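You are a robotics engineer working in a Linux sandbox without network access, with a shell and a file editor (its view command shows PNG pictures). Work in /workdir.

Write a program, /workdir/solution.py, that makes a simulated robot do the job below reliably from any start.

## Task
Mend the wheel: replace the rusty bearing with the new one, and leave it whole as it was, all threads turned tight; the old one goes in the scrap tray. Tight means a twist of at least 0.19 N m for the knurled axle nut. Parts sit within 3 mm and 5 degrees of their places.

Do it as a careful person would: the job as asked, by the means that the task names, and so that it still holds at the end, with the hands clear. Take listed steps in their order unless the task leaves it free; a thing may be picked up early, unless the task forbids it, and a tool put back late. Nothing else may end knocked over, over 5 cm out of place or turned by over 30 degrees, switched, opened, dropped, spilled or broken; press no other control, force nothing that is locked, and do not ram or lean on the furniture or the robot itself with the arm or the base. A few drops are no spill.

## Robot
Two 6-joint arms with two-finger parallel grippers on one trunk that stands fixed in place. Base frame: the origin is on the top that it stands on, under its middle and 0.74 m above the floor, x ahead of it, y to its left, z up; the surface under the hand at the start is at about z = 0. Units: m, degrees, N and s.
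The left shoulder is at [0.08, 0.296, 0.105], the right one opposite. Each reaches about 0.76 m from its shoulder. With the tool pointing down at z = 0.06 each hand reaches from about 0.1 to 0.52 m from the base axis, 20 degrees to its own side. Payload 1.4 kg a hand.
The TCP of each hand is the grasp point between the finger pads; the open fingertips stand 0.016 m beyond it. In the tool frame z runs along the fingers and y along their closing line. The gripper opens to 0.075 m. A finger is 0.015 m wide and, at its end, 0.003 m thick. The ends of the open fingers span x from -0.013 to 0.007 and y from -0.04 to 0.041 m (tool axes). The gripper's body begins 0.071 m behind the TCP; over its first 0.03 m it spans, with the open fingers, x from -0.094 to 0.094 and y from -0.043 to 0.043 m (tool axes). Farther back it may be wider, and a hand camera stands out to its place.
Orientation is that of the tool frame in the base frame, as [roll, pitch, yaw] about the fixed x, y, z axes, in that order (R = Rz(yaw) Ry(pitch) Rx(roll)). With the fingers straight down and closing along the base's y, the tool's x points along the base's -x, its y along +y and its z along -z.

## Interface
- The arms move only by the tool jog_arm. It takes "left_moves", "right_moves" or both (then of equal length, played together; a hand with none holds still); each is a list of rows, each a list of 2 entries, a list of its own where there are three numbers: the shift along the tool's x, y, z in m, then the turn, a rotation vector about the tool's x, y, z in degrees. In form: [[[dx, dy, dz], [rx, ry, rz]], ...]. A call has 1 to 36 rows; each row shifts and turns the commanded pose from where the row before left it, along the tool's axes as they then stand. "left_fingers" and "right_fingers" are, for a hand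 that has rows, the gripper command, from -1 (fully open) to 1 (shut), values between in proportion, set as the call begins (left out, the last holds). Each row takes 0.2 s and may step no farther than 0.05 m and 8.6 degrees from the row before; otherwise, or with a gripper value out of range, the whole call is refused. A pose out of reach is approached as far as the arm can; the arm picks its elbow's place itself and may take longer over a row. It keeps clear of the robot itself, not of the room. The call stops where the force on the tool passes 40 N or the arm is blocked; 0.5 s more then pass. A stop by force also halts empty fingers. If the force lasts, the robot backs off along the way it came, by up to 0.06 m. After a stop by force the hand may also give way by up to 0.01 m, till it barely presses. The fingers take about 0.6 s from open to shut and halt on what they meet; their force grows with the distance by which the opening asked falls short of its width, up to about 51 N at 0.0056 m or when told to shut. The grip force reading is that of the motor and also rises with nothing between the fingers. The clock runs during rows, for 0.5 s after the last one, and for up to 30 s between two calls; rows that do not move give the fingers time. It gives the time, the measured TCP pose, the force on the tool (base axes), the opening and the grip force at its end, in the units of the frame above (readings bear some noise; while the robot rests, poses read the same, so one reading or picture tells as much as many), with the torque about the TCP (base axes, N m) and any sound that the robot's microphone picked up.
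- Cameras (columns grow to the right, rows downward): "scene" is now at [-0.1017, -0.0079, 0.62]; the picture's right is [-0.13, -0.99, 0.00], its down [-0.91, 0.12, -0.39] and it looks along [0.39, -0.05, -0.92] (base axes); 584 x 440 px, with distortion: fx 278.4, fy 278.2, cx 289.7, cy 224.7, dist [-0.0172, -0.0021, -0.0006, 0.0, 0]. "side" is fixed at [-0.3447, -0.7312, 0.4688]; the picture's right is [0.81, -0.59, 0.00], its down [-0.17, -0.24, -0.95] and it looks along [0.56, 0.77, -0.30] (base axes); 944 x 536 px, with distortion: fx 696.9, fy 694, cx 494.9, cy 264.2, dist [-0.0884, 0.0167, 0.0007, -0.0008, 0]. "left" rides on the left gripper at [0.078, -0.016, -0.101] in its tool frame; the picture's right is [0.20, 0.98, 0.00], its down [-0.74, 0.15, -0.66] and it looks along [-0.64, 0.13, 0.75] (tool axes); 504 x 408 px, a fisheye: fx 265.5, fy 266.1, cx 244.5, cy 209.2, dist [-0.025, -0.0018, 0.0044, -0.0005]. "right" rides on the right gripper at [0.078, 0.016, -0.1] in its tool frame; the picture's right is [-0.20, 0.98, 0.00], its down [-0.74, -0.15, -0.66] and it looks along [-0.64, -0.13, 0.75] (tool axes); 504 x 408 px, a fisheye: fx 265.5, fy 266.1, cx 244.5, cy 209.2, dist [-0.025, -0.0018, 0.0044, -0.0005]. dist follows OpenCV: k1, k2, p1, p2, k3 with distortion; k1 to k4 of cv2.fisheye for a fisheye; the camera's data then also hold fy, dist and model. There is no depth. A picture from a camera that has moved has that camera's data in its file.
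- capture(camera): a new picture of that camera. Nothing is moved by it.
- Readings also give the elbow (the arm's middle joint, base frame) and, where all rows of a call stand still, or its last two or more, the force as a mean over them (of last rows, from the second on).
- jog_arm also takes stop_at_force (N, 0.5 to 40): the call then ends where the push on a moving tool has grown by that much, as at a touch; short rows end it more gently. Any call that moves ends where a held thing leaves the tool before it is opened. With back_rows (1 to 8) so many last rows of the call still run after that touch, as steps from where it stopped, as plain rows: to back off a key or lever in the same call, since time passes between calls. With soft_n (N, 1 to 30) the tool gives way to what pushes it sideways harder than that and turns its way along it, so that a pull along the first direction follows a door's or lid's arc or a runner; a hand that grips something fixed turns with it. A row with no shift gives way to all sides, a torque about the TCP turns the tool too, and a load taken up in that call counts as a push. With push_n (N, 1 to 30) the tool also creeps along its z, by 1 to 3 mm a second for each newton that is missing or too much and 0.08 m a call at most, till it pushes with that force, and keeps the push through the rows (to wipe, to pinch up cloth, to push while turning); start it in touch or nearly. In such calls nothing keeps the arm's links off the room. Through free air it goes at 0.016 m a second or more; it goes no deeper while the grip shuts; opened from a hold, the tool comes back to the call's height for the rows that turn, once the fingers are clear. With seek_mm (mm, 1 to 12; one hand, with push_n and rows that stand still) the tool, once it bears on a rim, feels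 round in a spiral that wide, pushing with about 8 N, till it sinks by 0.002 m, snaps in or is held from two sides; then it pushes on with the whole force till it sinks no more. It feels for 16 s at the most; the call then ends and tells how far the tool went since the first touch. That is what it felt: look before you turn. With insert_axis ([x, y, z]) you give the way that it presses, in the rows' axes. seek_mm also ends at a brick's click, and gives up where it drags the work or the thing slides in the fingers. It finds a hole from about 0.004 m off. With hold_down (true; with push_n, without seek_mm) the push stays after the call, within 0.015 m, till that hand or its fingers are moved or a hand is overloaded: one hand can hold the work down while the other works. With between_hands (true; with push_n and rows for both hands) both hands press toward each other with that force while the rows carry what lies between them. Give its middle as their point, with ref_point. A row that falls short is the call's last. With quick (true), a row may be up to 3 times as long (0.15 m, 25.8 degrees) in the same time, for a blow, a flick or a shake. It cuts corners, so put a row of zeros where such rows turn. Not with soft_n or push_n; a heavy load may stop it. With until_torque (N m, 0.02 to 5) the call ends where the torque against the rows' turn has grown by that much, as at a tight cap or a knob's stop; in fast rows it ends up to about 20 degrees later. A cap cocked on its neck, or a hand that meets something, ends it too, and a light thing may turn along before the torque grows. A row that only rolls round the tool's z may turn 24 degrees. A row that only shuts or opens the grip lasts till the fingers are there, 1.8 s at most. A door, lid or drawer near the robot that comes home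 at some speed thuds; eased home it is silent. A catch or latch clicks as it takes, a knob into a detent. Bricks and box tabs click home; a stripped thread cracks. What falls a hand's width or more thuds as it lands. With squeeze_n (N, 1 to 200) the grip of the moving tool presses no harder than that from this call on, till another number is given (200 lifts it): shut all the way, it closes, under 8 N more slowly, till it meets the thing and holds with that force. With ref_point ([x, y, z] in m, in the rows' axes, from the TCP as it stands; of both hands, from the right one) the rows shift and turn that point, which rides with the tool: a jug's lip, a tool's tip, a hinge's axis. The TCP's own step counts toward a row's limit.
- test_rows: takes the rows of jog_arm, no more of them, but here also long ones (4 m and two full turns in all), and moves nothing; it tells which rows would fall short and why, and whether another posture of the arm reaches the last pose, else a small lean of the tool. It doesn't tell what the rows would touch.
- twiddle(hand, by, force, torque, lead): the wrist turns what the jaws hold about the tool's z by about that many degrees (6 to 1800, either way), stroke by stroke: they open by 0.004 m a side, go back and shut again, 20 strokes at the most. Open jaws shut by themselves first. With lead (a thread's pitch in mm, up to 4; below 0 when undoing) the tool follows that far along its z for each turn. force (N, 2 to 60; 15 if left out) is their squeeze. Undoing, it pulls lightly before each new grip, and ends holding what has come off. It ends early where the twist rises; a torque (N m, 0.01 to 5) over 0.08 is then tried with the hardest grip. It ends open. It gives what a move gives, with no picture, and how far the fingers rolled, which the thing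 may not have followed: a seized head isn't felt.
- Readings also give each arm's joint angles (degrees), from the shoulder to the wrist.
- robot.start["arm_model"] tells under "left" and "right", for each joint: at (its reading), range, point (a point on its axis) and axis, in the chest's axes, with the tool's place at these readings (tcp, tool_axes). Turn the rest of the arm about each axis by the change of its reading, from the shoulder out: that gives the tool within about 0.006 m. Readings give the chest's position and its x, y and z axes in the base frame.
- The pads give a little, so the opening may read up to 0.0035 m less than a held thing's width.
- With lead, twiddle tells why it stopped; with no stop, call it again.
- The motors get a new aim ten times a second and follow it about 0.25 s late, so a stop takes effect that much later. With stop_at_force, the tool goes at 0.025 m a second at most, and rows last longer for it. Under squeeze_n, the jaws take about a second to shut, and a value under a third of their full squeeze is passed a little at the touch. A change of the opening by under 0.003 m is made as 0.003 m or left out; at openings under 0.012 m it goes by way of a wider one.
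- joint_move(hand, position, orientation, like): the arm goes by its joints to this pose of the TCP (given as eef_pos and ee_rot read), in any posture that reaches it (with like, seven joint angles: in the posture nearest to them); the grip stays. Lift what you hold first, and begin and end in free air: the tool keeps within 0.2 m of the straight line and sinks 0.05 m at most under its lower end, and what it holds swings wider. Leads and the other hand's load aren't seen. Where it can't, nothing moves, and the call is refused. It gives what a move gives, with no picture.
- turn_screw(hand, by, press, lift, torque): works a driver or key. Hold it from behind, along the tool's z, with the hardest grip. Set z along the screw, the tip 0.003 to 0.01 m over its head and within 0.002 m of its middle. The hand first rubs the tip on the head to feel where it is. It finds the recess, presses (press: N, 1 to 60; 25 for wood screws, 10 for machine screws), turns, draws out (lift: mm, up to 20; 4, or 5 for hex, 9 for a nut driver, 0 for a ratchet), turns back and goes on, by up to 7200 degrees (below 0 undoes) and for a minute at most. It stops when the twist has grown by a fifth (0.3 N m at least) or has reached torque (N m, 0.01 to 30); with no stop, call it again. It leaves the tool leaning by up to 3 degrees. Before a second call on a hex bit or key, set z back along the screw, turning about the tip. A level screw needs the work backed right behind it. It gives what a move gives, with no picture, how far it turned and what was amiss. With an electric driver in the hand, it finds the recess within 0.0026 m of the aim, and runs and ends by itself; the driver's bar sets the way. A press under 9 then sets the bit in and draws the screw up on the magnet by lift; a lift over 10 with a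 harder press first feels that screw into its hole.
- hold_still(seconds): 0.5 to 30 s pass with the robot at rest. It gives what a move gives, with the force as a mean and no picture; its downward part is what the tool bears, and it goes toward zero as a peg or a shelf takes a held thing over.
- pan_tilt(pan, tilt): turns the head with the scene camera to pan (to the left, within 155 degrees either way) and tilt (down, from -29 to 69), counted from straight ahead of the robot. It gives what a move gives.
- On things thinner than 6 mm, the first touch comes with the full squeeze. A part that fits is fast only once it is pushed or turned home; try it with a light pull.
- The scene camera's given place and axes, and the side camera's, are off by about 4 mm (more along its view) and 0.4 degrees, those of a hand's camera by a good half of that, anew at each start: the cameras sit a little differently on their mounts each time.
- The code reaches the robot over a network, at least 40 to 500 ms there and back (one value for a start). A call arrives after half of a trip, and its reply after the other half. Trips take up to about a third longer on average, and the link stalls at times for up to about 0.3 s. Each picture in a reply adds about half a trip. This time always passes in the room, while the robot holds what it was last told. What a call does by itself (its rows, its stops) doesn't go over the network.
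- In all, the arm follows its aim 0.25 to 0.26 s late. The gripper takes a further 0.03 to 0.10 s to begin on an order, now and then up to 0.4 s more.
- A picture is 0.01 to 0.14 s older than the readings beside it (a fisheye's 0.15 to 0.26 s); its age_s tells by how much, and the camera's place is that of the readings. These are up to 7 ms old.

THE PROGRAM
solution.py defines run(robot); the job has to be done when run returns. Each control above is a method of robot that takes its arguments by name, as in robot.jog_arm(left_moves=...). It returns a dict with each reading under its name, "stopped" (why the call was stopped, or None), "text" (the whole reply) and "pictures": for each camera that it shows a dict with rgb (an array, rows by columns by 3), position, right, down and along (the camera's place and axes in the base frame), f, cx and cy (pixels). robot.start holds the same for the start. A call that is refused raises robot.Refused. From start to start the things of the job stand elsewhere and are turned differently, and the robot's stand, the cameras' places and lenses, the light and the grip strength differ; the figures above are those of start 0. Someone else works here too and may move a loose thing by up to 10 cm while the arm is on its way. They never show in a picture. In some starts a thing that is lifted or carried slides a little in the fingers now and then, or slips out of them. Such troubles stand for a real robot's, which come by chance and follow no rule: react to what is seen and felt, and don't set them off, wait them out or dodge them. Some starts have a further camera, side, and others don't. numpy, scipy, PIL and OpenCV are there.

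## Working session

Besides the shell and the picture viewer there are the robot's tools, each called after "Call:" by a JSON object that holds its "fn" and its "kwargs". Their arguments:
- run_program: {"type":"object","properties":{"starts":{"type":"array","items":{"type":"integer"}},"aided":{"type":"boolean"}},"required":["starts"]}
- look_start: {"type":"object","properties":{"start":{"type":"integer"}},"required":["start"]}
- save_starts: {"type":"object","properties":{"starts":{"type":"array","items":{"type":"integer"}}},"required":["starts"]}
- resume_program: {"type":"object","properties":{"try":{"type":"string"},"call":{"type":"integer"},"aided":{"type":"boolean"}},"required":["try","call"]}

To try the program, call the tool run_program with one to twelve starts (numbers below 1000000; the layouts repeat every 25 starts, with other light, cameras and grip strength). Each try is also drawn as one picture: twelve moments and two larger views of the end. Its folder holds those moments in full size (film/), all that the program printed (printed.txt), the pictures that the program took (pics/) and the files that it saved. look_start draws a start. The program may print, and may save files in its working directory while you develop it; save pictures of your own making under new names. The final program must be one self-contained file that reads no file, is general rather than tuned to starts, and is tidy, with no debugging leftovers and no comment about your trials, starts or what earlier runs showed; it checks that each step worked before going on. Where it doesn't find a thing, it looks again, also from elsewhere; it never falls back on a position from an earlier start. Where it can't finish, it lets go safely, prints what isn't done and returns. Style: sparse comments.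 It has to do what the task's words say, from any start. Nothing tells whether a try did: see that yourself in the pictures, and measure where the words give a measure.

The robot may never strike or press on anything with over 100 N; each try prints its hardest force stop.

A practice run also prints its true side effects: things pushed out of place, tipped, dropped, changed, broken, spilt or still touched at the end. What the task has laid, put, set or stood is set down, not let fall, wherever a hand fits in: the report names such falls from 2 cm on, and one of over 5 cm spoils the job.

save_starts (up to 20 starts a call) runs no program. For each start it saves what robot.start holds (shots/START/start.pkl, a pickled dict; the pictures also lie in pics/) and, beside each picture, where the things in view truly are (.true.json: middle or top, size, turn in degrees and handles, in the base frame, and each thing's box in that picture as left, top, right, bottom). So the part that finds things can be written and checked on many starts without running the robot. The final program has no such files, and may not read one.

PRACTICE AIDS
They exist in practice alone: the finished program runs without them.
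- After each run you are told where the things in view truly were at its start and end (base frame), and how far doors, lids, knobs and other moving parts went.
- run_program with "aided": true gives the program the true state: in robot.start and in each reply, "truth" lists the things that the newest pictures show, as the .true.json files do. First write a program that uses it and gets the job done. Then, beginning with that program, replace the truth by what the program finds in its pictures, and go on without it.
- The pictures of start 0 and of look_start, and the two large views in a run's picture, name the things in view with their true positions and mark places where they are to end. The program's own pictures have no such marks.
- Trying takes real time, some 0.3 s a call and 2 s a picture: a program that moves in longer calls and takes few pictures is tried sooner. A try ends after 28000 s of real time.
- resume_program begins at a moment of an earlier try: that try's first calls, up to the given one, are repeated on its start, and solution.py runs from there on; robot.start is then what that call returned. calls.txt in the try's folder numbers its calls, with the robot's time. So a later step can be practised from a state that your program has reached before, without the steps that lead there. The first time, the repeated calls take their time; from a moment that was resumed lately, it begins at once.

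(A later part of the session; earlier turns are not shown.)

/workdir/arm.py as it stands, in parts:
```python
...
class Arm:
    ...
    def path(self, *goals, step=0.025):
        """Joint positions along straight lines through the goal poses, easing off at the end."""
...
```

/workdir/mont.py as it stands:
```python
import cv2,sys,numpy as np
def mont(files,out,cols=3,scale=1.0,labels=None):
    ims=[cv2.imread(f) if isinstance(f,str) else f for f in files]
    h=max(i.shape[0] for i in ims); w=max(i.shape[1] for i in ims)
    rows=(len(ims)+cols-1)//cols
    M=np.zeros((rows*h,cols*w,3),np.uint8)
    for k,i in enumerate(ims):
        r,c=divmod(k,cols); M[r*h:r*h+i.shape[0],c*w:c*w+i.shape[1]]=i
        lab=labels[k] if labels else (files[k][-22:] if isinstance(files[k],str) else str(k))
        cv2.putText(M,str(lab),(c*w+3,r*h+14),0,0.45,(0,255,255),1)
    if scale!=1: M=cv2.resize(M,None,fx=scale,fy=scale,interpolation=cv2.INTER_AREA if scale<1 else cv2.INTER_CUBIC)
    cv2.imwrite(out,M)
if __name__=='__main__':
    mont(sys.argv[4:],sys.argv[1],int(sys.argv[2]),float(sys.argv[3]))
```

Call:
{"fn": "run_program", "kwargs": {"starts": [260,275,276,277,278,279,280,281,282,283,284,285]}}

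```text
start 260: the program ran to its end; ended at 1112 s after 549 calls; force stops 0; side effects: none; picture: runs/079_start260/film.png
truly, at the start (base frame, m): bearing middle [0.034, -0.109, 0.008], turned 129.0 degrees; sack truck wheel middle [0.165, 0.05, 0.071], turned -90.0 degrees; bearing middle [0.165, 0.05, 0.1], turned -90.0 degrees; spacer collar middle [0.165, 0.05, 0.113], turned -90.0 degrees; knurled axle nut middle [0.165, 0.05, 0.127], turned -90.0 degrees; hub cap middle [0.165, 0.05, 0.144], turned -90.0 degrees; scrap tray inside top [0.26, -0.22, 0.004], turned -90.0 degrees; scrap tray middle [0.26, -0.22, 0.018], turned -90.0 degrees; leaflet middle [0.465, -0.029, 0.133], turned -87.0 degrees; deadbolt middle [0.665, -0.01, 0.01], turned -11.0 degrees
truly, at the end (base frame, m): bearing middle [0.165, 0.05, 0.042], turned 76.0 degrees; sack truck wheel middle [0.165, 0.05, 0.071], turned -89.0 degrees; bearing middle [0.165, 0.05, 0.1], turned -89.0 degrees; spacer collar middle [0.165, 0.05, 0.113], turned -89.0 degrees; knurled axle nut middle [0.165, 0.05, 0.127], turned -8.0 degrees; hub cap middle [0.165, 0.05, 0.144], turned -65.0 degrees; rusty bearing middle [0.258, -0.22, 0.012], turned -132.0 degrees; scrap tray inside top [0.26, -0.219, 0.004], turned -90.0 degrees; scrap tray middle [0.26, -0.219, 0.018], turned -90.0 degrees; bolt keep middle [0.315, 0.75, 0.012], turned -86.0 degrees; leaflet middle [0.465, -0.029, 0.133], turned -87.0 degrees
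truly, parts that move: way bar (green end pushed in: it drives in; red: o slides from -5 (shut) to 5 (open) mm: 5 at the start, 5 to 5 on the way, 5 at the end; electric cross screwdriver shaft turns from 0 (shut) to 360 (open) degrees: -0 at the start, -0 to -0 on the way, -0 at the end
The nut stands firm at a twist of 0.72 N m.
The wheel is mended.

start 275: the program ran to its end; ended at 1158 s after 505 calls; force stops 0; side effects: none; picture: runs/079_start275/film.png
truly, at the start (base frame, m): bearing middle [0.041, -0.127, 0.008], turned -161.0 degrees; sack truck wheel middle [0.165, 0.05, 0.071], turned -90.0 degrees; bearing middle [0.165, 0.05, 0.1], turned -90.0 degrees; spacer collar middle [0.165, 0.05, 0.113], turned -90.0 degrees; knurled axle nut middle [0.165, 0.05, 0.127], turned -90.0 degrees; hub cap middle [0.165, 0.05, 0.144], turned -90.0 degrees; scrap tray inside top [0.26, -0.22, 0.004], turned -90.0 degrees; leaflet middle [0.398, 0.095, 0.133], turned -91.0 degrees; scrap tray middle [0.26, -0.22, 0.018], turned -90.0 degrees; deadbolt middle [0.665, -0.01, 0.01], turned -11.0 degrees
truly, at the end (base frame, m): bearing middle [0.165, 0.05, 0.042], turned 139.0 degrees; sack truck wheel middle [0.165, 0.049, 0.071], turned -89.0 degrees; bearing middle [0.165, 0.05, 0.1], turned -90.0 degrees; spacer collar middle [0.165, 0.05, 0.113], turned -90.0 degrees; knurled axle nut middle [0.165, 0.05, 0.127], turned -90.0 degrees; hub cap middle [0.165, 0.05, 0.144], turned -82.0 degrees; rusty bearing middle [0.263, -0.222, 0.012], turned -41.0 degrees; scrap tray inside top [0.26, -0.22, 0.004], turned -90.0 degrees; scrap tray middle [0.26, -0.22, 0.018], turned -90.0 degrees; bolt keep middle [0.315, 0.75, 0.012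], turned -86.0 degrees; leaflet middle [0.398, 0.095, 0.133], turned -91.0 degrees
truly, parts that move: way bar (green end pushed in: it drives in; red: o slides from -5 (shut) to 5 (open) mm: 5 at the start, 5 to 5 on the way, 5 at the end; electric cross screwdriver shaft turns from 0 (shut) to 360 (open) degrees: -0 at the start, -0 to -0 on the way, -0 at the end
The nut stands firm at a twist of 0.76 N m.
The wheel is mended.

start 276: the program ran to its end; ended at 1194 s after 497 calls; force stops 0; side effects: none; picture: runs/079_start276/film.png
truly, at the start (base frame, m): bearing middle [0.114, -0.097, 0.008], turned 160.0 degrees; sack truck wheel middle [0.165, 0.05, 0.071], turned -90.0 degrees; bearing middle [0.165, 0.05, 0.1], turned -90.0 degrees; spacer collar middle [0.165, 0.05, 0.113], turned -90.0 degrees; knurled axle nut middle [0.165, 0.05, 0.127], turned -90.0 degrees; hub cap middle [0.165, 0.05, 0.144], turned -90.0 degrees; scrap tray inside top [0.26, -0.22, 0.004], turned -90.0 degrees; scrap tray middle [0.26, -0.22, 0.018], turned -90.0 degrees; leaflet middle [0.448, 0.114, 0.133], turned -80.0 degrees; deadbolt middle [0.665, -0.01, 0.01], turned -11.0 degrees
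truly, at the end (base frame, m): bearing middle [0.165, 0.05, 0.042], turned 93.0 degrees; sack truck wheel middle [0.165, 0.05, 0.071], turned -90.0 degrees; bearing middle [0.165, 0.05, 0.1], turned -90.0 degrees; spacer collar middle [0.165, 0.05, 0.113], turned -89.0 degrees; knurled axle nut middle [0.165, 0.05, 0.127], turned -5.0 degrees; hub cap middle [0.165, 0.05, 0.144], turned -89.0 degrees; rusty bearing middle [0.257, -0.224, 0.012], turned -39.0 degrees; scrap tray inside top [0.26, -0.22, 0.004], turned -90.0 degrees; scrap tray middle [0.26, -0.22, 0.018], turned -90.0 degrees; bolt keep middle [0.315, 0.75, 0.012], turned -86.0 degrees
truly, parts that move: electric cross screwdriver shaft turns from 0 (shut) to 360 (open) degrees: -0 at the start, -0 to -0 on the way, -0 at the end; way bar (green end pushed in: it drives in; red: o slides from -5 (shut) to 5 (open) mm: 5 at the start, 5 to 5 on the way, 5 at the end
The nut stands firm at a twist of 0.81 N m.
The wheel is mended.

start 277: the program ran to its end; ended at 1043 s after 505 calls; force stops 0; side effects: none; picture: runs/079_start277/film.png
truly, at the start (base frame, m): bearing middle [0.111, -0.098, 0.008], turned -143.0 degrees; sack truck wheel middle [0.165, 0.05, 0.071], turned -90.0 degrees; bearing middle [0.165, 0.05, 0.1], turned -90.0 degrees; spacer collar middle [0.165, 0.05, 0.113], turned -90.0 degrees; knurled axle nut middle [0.165, 0.05, 0.127], turned -90.0 degrees; hub cap middle [0.165, 0.05, 0.144], turned -90.0 degrees; scrap tray inside top [0.26, -0.22, 0.004], turned -90.0 degrees; scrap tray middle [0.26, -0.22, 0.018], turned -90.0 degrees; leaflet middle [0.466, 0.005, 0.133], turned -87.0 degrees
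truly, at the end (base frame, m): bearing middle [0.165, 0.05, 0.042], turned 148.0 degrees; sack truck wheel middle [0.165, 0.049, 0.071], turned -89.0 degrees; bearing middle [0.165, 0.05, 0.1], turned -87.0 degrees; spacer collar middle [0.165, 0.05, 0.113], turned -90.0 degrees; knurled axle nut middle [0.165, 0.05, 0.127], turned -140.0 degrees; hub cap middle [0.165, 0.05, 0.144], turned -90.0 degrees; rusty bearing middle [0.261, -0.224, 0.012], turned -42.0 degrees; scrap tray inside top [0.26, -0.22, 0.004], turned -90.0 degrees; scrap tray middle [0.26, -0.22, 0.018], turned -90.0 degrees; bolt keep middle [0.315, 0.75, 0.012], turned -86.0 degrees; leaflet middle [0.466, 0.005, 0.133], turned -87.0 degrees
truly, parts that move: way bar (green end pushed in: it drives in; red: o slides from -5 (shut) to 5 (open) mm: 5 at the start, 5 to 5 on the way, 5 at the end; electric cross screwdriver shaft turns from 0 (shut) to 360 (open) degrees: -0 at the start, -0 to -0 on the way, -0 at the end
The nut stands firm at a twist of 0.62 N m.
The wheel is mended.

start 278: the program ran to its end; ended at 1149 s after 583 calls; force stops 0; side effects: none; picture: runs/079_start278/film.png
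truly, at the start (base frame, m): bearing middle [0.121, -0.193, 0.008], turned 81.0 degrees; sack truck wheel middle [0.165, 0.0, 0.071], turned -90.0 degrees; bearing middle [0.165, 0.0, 0.1], turned -90.0 degrees; spacer collar middle [0.165, 0.0, 0.113], turned -90.0 degrees; knurled axle nut middle [0.165, 0.0, 0.127], turned -90.0 degrees; hub cap middle [0.165, 0.0, 0.144], turned -90.0 degrees; scrap tray inside top [0.26, -0.27, 0.004], turned -90.0 degrees; scrap tray middle [0.26, -0.27, 0.018], turned -90.0 degrees; leaflet middle [0.413, 0.108, 0.133], turned -85.0 degrees; deadbolt middle [0.665, -0.06, 0.01], turned -11.0 degrees; bolt keep middle [0.315, 0.7, 0.012], turned -86.0 degrees
truly, at the end (base frame, m): bearing middle [0.165, 0.0, 0.042], turned -23.0 degrees; sack truck wheel middle [0.164, 0.0, 0.071], turned -90.0 degrees; bearing middle [0.165, 0.0, 0.1], turned -90.0 degrees; spacer collar middle [0.165, 0.0, 0.113], turned -89.0 degrees; knurled axle nut middle [0.165, 0.0, 0.127], turned -8.0 degrees; hub cap middle [0.165, 0.0, 0.144], turned -81.0 degrees; rusty bearing middle [0.254, -0.272, 0.012], turned -35.0 degrees; scrap tray inside top [0.26, -0.27, 0.004], turned -90.0 degrees; scrap tray middle [0.26, -0.27, 0.018], turned -90.0 degrees; bolt keep middle [0.315, 0.7, 0.012], turned -86.0 degrees; door key middle [0.429, 0.785, 0.042], turned -90.0 degrees; lock cover middle [0.305, 0.84, 0.007], turned -90.0 degrees
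truly, parts that move: way bar (green end pushed in: it drives in; red: o slides from -5 (shut) to 5 (open) mm: 5 at the start, 5 to 5 on the way, 5 at the end; electric cross screwdriver shaft turns from 0 (shut) to 360 (open) degrees: -0 at the start, -0 to -0 on the way, -0 at the end
The nut stands firm at a twist of 0.90 N m.
The wheel is mended.

start 279: the program ran to its end; ended at 1057 s after 536 calls; force stops 0; side effects: none; picture: runs/079_start279/film.png
truly, at the start (base frame, m): bearing middle [0.198, -0.062, 0.008], turned 34.0 degrees; sack truck wheel middle [0.165, 0.05, 0.071], turned -90.0 degrees; bearing middle [0.165, 0.05, 0.1], turned -90.0 degrees; spacer collar middle [0.165, 0.05, 0.113], turned -90.0 degrees; knurled axle nut middle [0.165, 0.05, 0.127], turned -90.0 degrees; hub cap middle [0.165, 0.05, 0.144], turned -90.0 degrees; scrap tray inside top [0.26, -0.22, 0.004], turned -90.0 degrees; scrap tray middle [0.26, -0.22, 0.018], turned -90.0 degrees; leaflet middle [0.443, 0.101, 0.133], turned -77.0 degrees; deadbolt middle [0.665, -0.01, 0.01], turned -11.0 degrees
truly, at the end (base frame, m): sack truck wheel middle [0.165, 0.05, 0.071], turned -89.0 degrees; bearing middle [0.165, 0.05, 0.1], turned -90.0 degrees; spacer collar middle [0.165, 0.05, 0.113], turned -107.0 degrees; knurled axle nut middle [0.165, 0.05, 0.127], turned -81.0 degrees; hub cap middle [0.165, 0.05, 0.144], turned -91.0 degrees; rusty bearing middle [0.258, -0.222, 0.012], turned -35.0 degrees; scrap tray inside top [0.26, -0.22, 0.004], turned -90.0 degrees; scrap tray middle [0.26, -0.22, 0.018], turned -90.0 degrees; bolt keep middle [0.315, 0.75, 0.012], turned -86.0 degrees
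truly, parts that move: electric cross screwdriver shaft turns from 0 (shut) to 360 (open) degrees: -0 at the start, -0 to -0 on the way, -0 at the end; way bar (green end pushed in: it drives in; red: o slides from -5 (shut) to 5 (open) mm: 5 at the start, 5 to 5 on the way, 5 at the end
The nut stands firm at a twist of 0.75 N m.
The wheel is mended.

start 280: the program ran to its end; ended at 1236 s after 666 calls; force stops 0; side effects: none; picture: runs/079_start280/film.png
truly, at the start (base frame, m): bearing middle [0.161, -0.194, 0.008], turned -138.0 degrees; sack truck wheel middle [0.165, 0.05, 0.071], turned -90.0 degrees; bearing middle [0.165, 0.05, 0.1], turned -90.0 degrees; spacer collar middle [0.165, 0.05, 0.113], turned -90.0 degrees; knurled axle nut middle [0.165, 0.05, 0.127], turned -90.0 degrees; hub cap middle [0.165, 0.05, 0.144], turned -90.0 degrees; scrap tray inside top [0.26, -0.22, 0.004], turned -90.0 degrees; leaflet middle [0.39, 0.139, 0.133], turned -95.0 degrees; scrap tray middle [0.26, -0.22, 0.018], turned -90.0 degrees; deadbolt middle [0.665, -0.01, 0.01], turned -11.0 degrees
truly, at the end (base frame, m): bearing middle [0.165, 0.05, 0.042], turned 54.0 degrees; sack truck wheel middle [0.165, 0.05, 0.071], turned -85.0 degrees; bearing middle [0.165, 0.05, 0.1], turned -80.0 degrees; spacer collar middle [0.165, 0.05, 0.113], turned -89.0 degrees; knurled axle nut middle [0.165, 0.05, 0.127], turned -8.0 degrees; hub cap middle [0.165, 0.05, 0.144], turned -90.0 degrees; rusty bearing middle [0.255, -0.223, 0.012], turned -36.0 degrees; scrap tray inside top [0.26, -0.22, 0.004], turned -90.0 degrees; scrap tray middle [0.26, -0.22, 0.018], turned -90.0 degrees; bolt keep middle [0.315, 0.75, 0.012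], turned -86.0 degrees; leaflet middle [0.39, 0.139, 0.133], turned -95.0 degrees
truly, parts that move: way bar (green end pushed in: it drives in; red: o slides from -5 (shut) to 5 (open) mm: 5 at the start, 5 to 5 on the way, 5 at the end; electric cross screwdriver shaft turns from 0 (shut) to 360 (open) degrees: -0 at the start, -0 to -0 on the way, -0 at the end
The nut stands firm at a twist of 0.62 N m.
The wheel is mended.

start 281: the program ran to its end; ended at 1094 s after 501 calls; force stops 0; side effects: none; picture: runs/079_start281/film.png
truly, at the start (base frame, m): bearing middle [0.245, -0.038, 0.008], turned -126.0 degrees; sack truck wheel middle [0.165, 0.05, 0.071], turned -90.0 degrees; bearing middle [0.165, 0.05, 0.1], turned -90.0 degrees; spacer collar middle [0.165, 0.05, 0.113], turned -90.0 degrees; knurled axle nut middle [0.165, 0.05, 0.127], turned -90.0 degrees; hub cap middle [0.165, 0.05, 0.144], turned -90.0 degrees; scrap tray inside top [0.26, -0.22, 0.004], turned -90.0 degrees; scrap tray middle [0.26, -0.22, 0.018], turned -90.0 degrees; leaflet middle [0.459, 0.046, 0.133], turned -94.0 degrees; deadbolt middle [0.665, -0.01, 0.01], turned -11.0 degrees
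truly, at the end (base frame, m): bearing middle [0.165, 0.05, 0.042], turned -121.0 degrees; sack truck wheel middle [0.165, 0.049, 0.071], turned -90.0 degrees; bearing middle [0.165, 0.05, 0.1], turned -82.0 degrees; spacer collar middle [0.165, 0.05, 0.113], turned -89.0 degrees; knurled axle nut middle [0.165, 0.05, 0.127], turned -22.0 degrees; hub cap middle [0.165, 0.05, 0.144], turned -89.0 degrees; rusty bearing middle [0.258, -0.219, 0.012], turned -125.0 degrees; scrap tray inside top [0.26, -0.219, 0.004], turned -90.0 degrees; scrap tray middle [0.26, -0.219, 0.018], turned -90.0 degrees; bolt keep middle [0.315, 0.75, 0.012], turned -86.0 degrees; leaflet middle [0.459, 0.046, 0.133], turned -94.0 degrees
truly, parts that move: way bar (green end pushed in: it drives in; red: o slides from -5 (shut) to 5 (open) mm: 5 at the start, 5 to 5 on the way, 5 at the end; electric cross screwdriver shaft turns from 0 (shut) to 360 (open) degrees: -0 at the start, -0 to -0 on the way, -0 at the end
The nut stands firm at a twist of 0.68 N m.
The wheel is mended.

start 282: the program ran to its end; ended at 1049 s after 527 calls; force stops 0; side effects: none; picture: runs/079_start282/film.png
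truly, at the start (base frame, m): bearing middle [0.09, -0.031, 0.008], turned -79.0 degrees; sack truck wheel middle [0.165, 0.1, 0.071], turned -90.0 degrees; bearing middle [0.165, 0.1, 0.1], turned -90.0 degrees; spacer collar middle [0.165, 0.1, 0.113], turned -90.0 degrees; knurled axle nut middle [0.165, 0.1, 0.127], turned -90.0 degrees; hub cap middle [0.165, 0.1, 0.144], turned -90.0 degrees; scrap tray inside top [0.26, -0.17, 0.004], turned -90.0 degrees; scrap tray middle [0.26, -0.17, 0.018], turned -90.0 degrees; leaflet middle [0.453, 0.123, 0.133], turned -83.0 degrees
truly, at the end (base frame, m): bearing middle [0.165, 0.1, 0.042], turned -136.0 degrees; sack truck wheel middle [0.166, 0.1, 0.071], turned -90.0 degrees; bearing middle [0.165, 0.1, 0.1], turned -91.0 degrees; spacer collar middle [0.165, 0.1, 0.113], turned -90.0 degrees; knurled axle nut middle [0.165, 0.1, 0.127], turned 0.0 degrees; hub cap middle [0.165, 0.1, 0.144], turned -91.0 degrees; rusty bearing middle [0.263, -0.173, 0.012], turned -53.0 degrees; scrap tray inside top [0.26, -0.17, 0.004], turned -90.0 degrees; scrap tray middle [0.26, -0.17, 0.018], turned -90.0 degrees; bolt keep middle [0.315, 0.8, 0.012], turned -86.0 degrees
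truly, parts that move: way bar (green end pushed in: it drives in; red: o slides from -5 (shut) to 5 (open) mm: 5 at the start, 5 to 5 on the way, 5 at the end; electric cross screwdriver shaft turns from 0 (shut) to 360 (open) degrees: -0 at the start, -0 to -0 on the way, -0 at the end
The nut stands firm at a twist of 0.75 N m.
The wheel is mended.

start 283: the program ran to its end; ended at 1015 s after 532 calls; force stops 0; side effects: none; picture: runs/079_start283/film.png
truly, at the start (base frame, m): bearing middle [0.158, -0.128, 0.008], turned 120.0 degrees; sack truck wheel middle [0.165, 0.05, 0.071], turned -90.0 degrees; bearing middle [0.165, 0.05, 0.1], turned -90.0 degrees; spacer collar middle [0.165, 0.05, 0.113], turned -90.0 degrees; knurled axle nut middle [0.165, 0.05, 0.127], turned -90.0 degrees; hub cap middle [0.165, 0.05, 0.144], turned -90.0 degrees; scrap tray inside top [0.26, -0.22, 0.004], turned -90.0 degrees; scrap tray middle [0.26, -0.22, 0.018], turned -90.0 degrees; leaflet middle [0.474, 0.08, 0.133], turned -96.0 degrees; deadbolt middle [0.665, -0.01, 0.01], turned -11.0 degrees
truly, at the end (base frame, m): bearing middle [0.165, 0.05, 0.042], turned -62.0 degrees; sack truck wheel middle [0.165, 0.049, 0.071], turned -89.0 degrees; bearing middle [0.165, 0.05, 0.1], turned -89.0 degrees; spacer collar middle [0.165, 0.05, 0.113], turned -90.0 degrees; knurled axle nut middle [0.165, 0.05, 0.127], turned -78.0 degrees; hub cap middle [0.165, 0.05, 0.144], turned -90.0 degrees; rusty bearing middle [0.261, -0.224, 0.012], turned -41.0 degrees; scrap tray inside top [0.26, -0.22, 0.004], turned -90.0 degrees; scrap tray middle [0.26, -0.22, 0.018], turned -90.0 degrees; bolt keep middle [0.315, 0.75, 0.012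], turned -86.0 degrees
truly, parts that move: way bar (green end pushed in: it drives in; red: o slides from -5 (shut) to 5 (open) mm: 5 at the start, 5 to 5 on the way, 5 at the end; electric cross screwdriver shaft turns from 0 (shut) to 360 (open) degrees: -0 at the start, -0 to -0 on the way, -0 at the end
The nut stands firm at a twist of 0.62 N m.
The wheel is mended.

start 284: the program ran to its end; ended at 977 s after 493 calls; force stops 0; side effects: none; picture: runs/079_start284/film.png
truly, at the start (base frame, m): bearing middle [0.169, -0.07, 0.008], turned -69.0 degrees; sack truck wheel middle [0.165, 0.05, 0.071], turned -90.0 degrees; bearing middle [0.165, 0.05, 0.1], turned -90.0 degrees; spacer collar middle [0.165, 0.05, 0.113], turned -90.0 degrees; knurled axle nut middle [0.165, 0.05, 0.127], turned -90.0 degrees; hub cap middle [0.165, 0.05, 0.144], turned -90.0 degrees; scrap tray inside top [0.26, -0.22, 0.004], turned -90.0 degrees; scrap tray middle [0.26, -0.22, 0.018], turned -90.0 degrees; leaflet middle [0.436, 0.118, 0.133], turned -84.0 degrees; deadbolt middle [0.665, -0.01, 0.01], turned -11.0 degrees
truly, at the end (base frame, m): bearing middle [0.165, 0.05, 0.042], turned -111.0 degrees; sack truck wheel middle [0.166, 0.05, 0.071], turned -90.0 degrees; bearing middle [0.165, 0.05, 0.1], turned -86.0 degrees; spacer collar middle [0.165, 0.05, 0.113], turned -89.0 degrees; knurled axle nut middle [0.165, 0.05, 0.127], turned 12.0 degrees; hub cap middle [0.165, 0.05, 0.144], turned -90.0 degrees; rusty bearing middle [0.262, -0.221, 0.012], turned -42.0 degrees; scrap tray inside top [0.26, -0.22, 0.004], turned -90.0 degrees; scrap tray middle [0.26, -0.22, 0.018], turned -90.0 degrees
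truly, parts that move: way bar (green end pushed in: it drives in; red: o slides from -5 (shut) to 5 (open) mm: 5 at the start, 5 to 5 on the way, 5 at the end; electric cross screwdriver shaft turns from 0 (shut) to 360 (open) degrees: -0 at the start, -0 to -0 on the way, -0 at the end
The nut stands firm at a twist of 0.61 N m.
The wheel is mended.

start 285: the program ran to its end; ended at 1049 s after 555 calls; force stops 0; side effects: none; picture: runs/079_start285/film.png
truly, at the start (base frame, m): bearing middle [0.034, -0.109, 0.008], turned 129.0 degrees; sack truck wheel middle [0.165, 0.05, 0.071], turned -90.0 degrees; bearing middle [0.165, 0.05, 0.1], turned -90.0 degrees; spacer collar middle [0.165, 0.05, 0.113], turned -90.0 degrees; knurled axle nut middle [0.165, 0.05, 0.127], turned -90.0 degrees; hub cap middle [0.165, 0.05, 0.144], turned -90.0 degrees; scrap tray inside top [0.26, -0.22, 0.004], turned -90.0 degrees; scrap tray middle [0.26, -0.22, 0.018], turned -90.0 degrees; leaflet middle [0.465, -0.029, 0.133], turned -87.0 degrees; deadbolt middle [0.665, -0.01, 0.01], turned -11.0 degrees
truly, at the end (base frame, m): bearing middle [0.165, 0.05, 0.042], turned 86.0 degrees; sack truck wheel middle [0.165, 0.05, 0.071], turned -87.0 degrees; bearing middle [0.165, 0.05, 0.1], turned -76.0 degrees; spacer collar middle [0.165, 0.05, 0.113], turned -89.0 degrees; knurled axle nut middle [0.165, 0.05, 0.127], turned -7.0 degrees; hub cap middle [0.165, 0.05, 0.144], turned -89.0 degrees; rusty bearing middle [0.255, -0.225, 0.012], turned -57.0 degrees; scrap tray inside top [0.26, -0.22, 0.004], turned -90.0 degrees; scrap tray middle [0.26, -0.22, 0.018], turned -90.0 degrees; bolt keep middle [0.315, 0.75, 0.012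], turned -86.0 degrees; leaflet middle [0.465, -0.029, 0.133], turned -87.0 degrees
truly, parts that move: electric cross screwdriver shaft turns from 0 (shut) to 360 (open) degrees: -0 at the start, -0 to -0 on the way, -0 at the end; way bar (green end pushed in: it drives in; red: o slides from -5 (shut) to 5 (open) mm: 5 at the start, 5 to 5 on the way, 5 at the end
rusty bearing: the rusty bearing slipped out
The nut stands firm at a twist of 0.65 N m.
The wheel is mended.
```

```bash
cd /workdir; python3 - <<'E'
import cv2,glob,os
from mont import mont
def pics(run,cam): return sorted((f for f in glob.glob(f'runs/{run}/pics/*_{cam}.png') if not os.path.basename(f).startswith('000')),key=lambda f:int(os.path.basename(f).split('_')[0]))
fs=[pics('079_start279','right')[-1],pics('079_start279','left')[-1]]
r=[f for f in pics('079_start285','right') if int(os.path.basename(f).split('_')[0])>100]
print([os.path.basename(f) for f in r])
fs+=r[2:8]
mont([cv2.imread(f) for f in fs],'m.png',4,0.7,[f.split('/')[1][-3:]+' '+os.path.basename(f)[:-4] for f in fs])
E
```

```text
['283_right.png', '284_right.png', '286_right.png', '297_right.png', '300_right.png', '301_right.png', '303_right.png', '307_right.png', '310_right.png', '318_right.png', '319_right.png', '325_right.png', '328_right.png', '333_right.png', '337_right.png', '356_right.png']
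```

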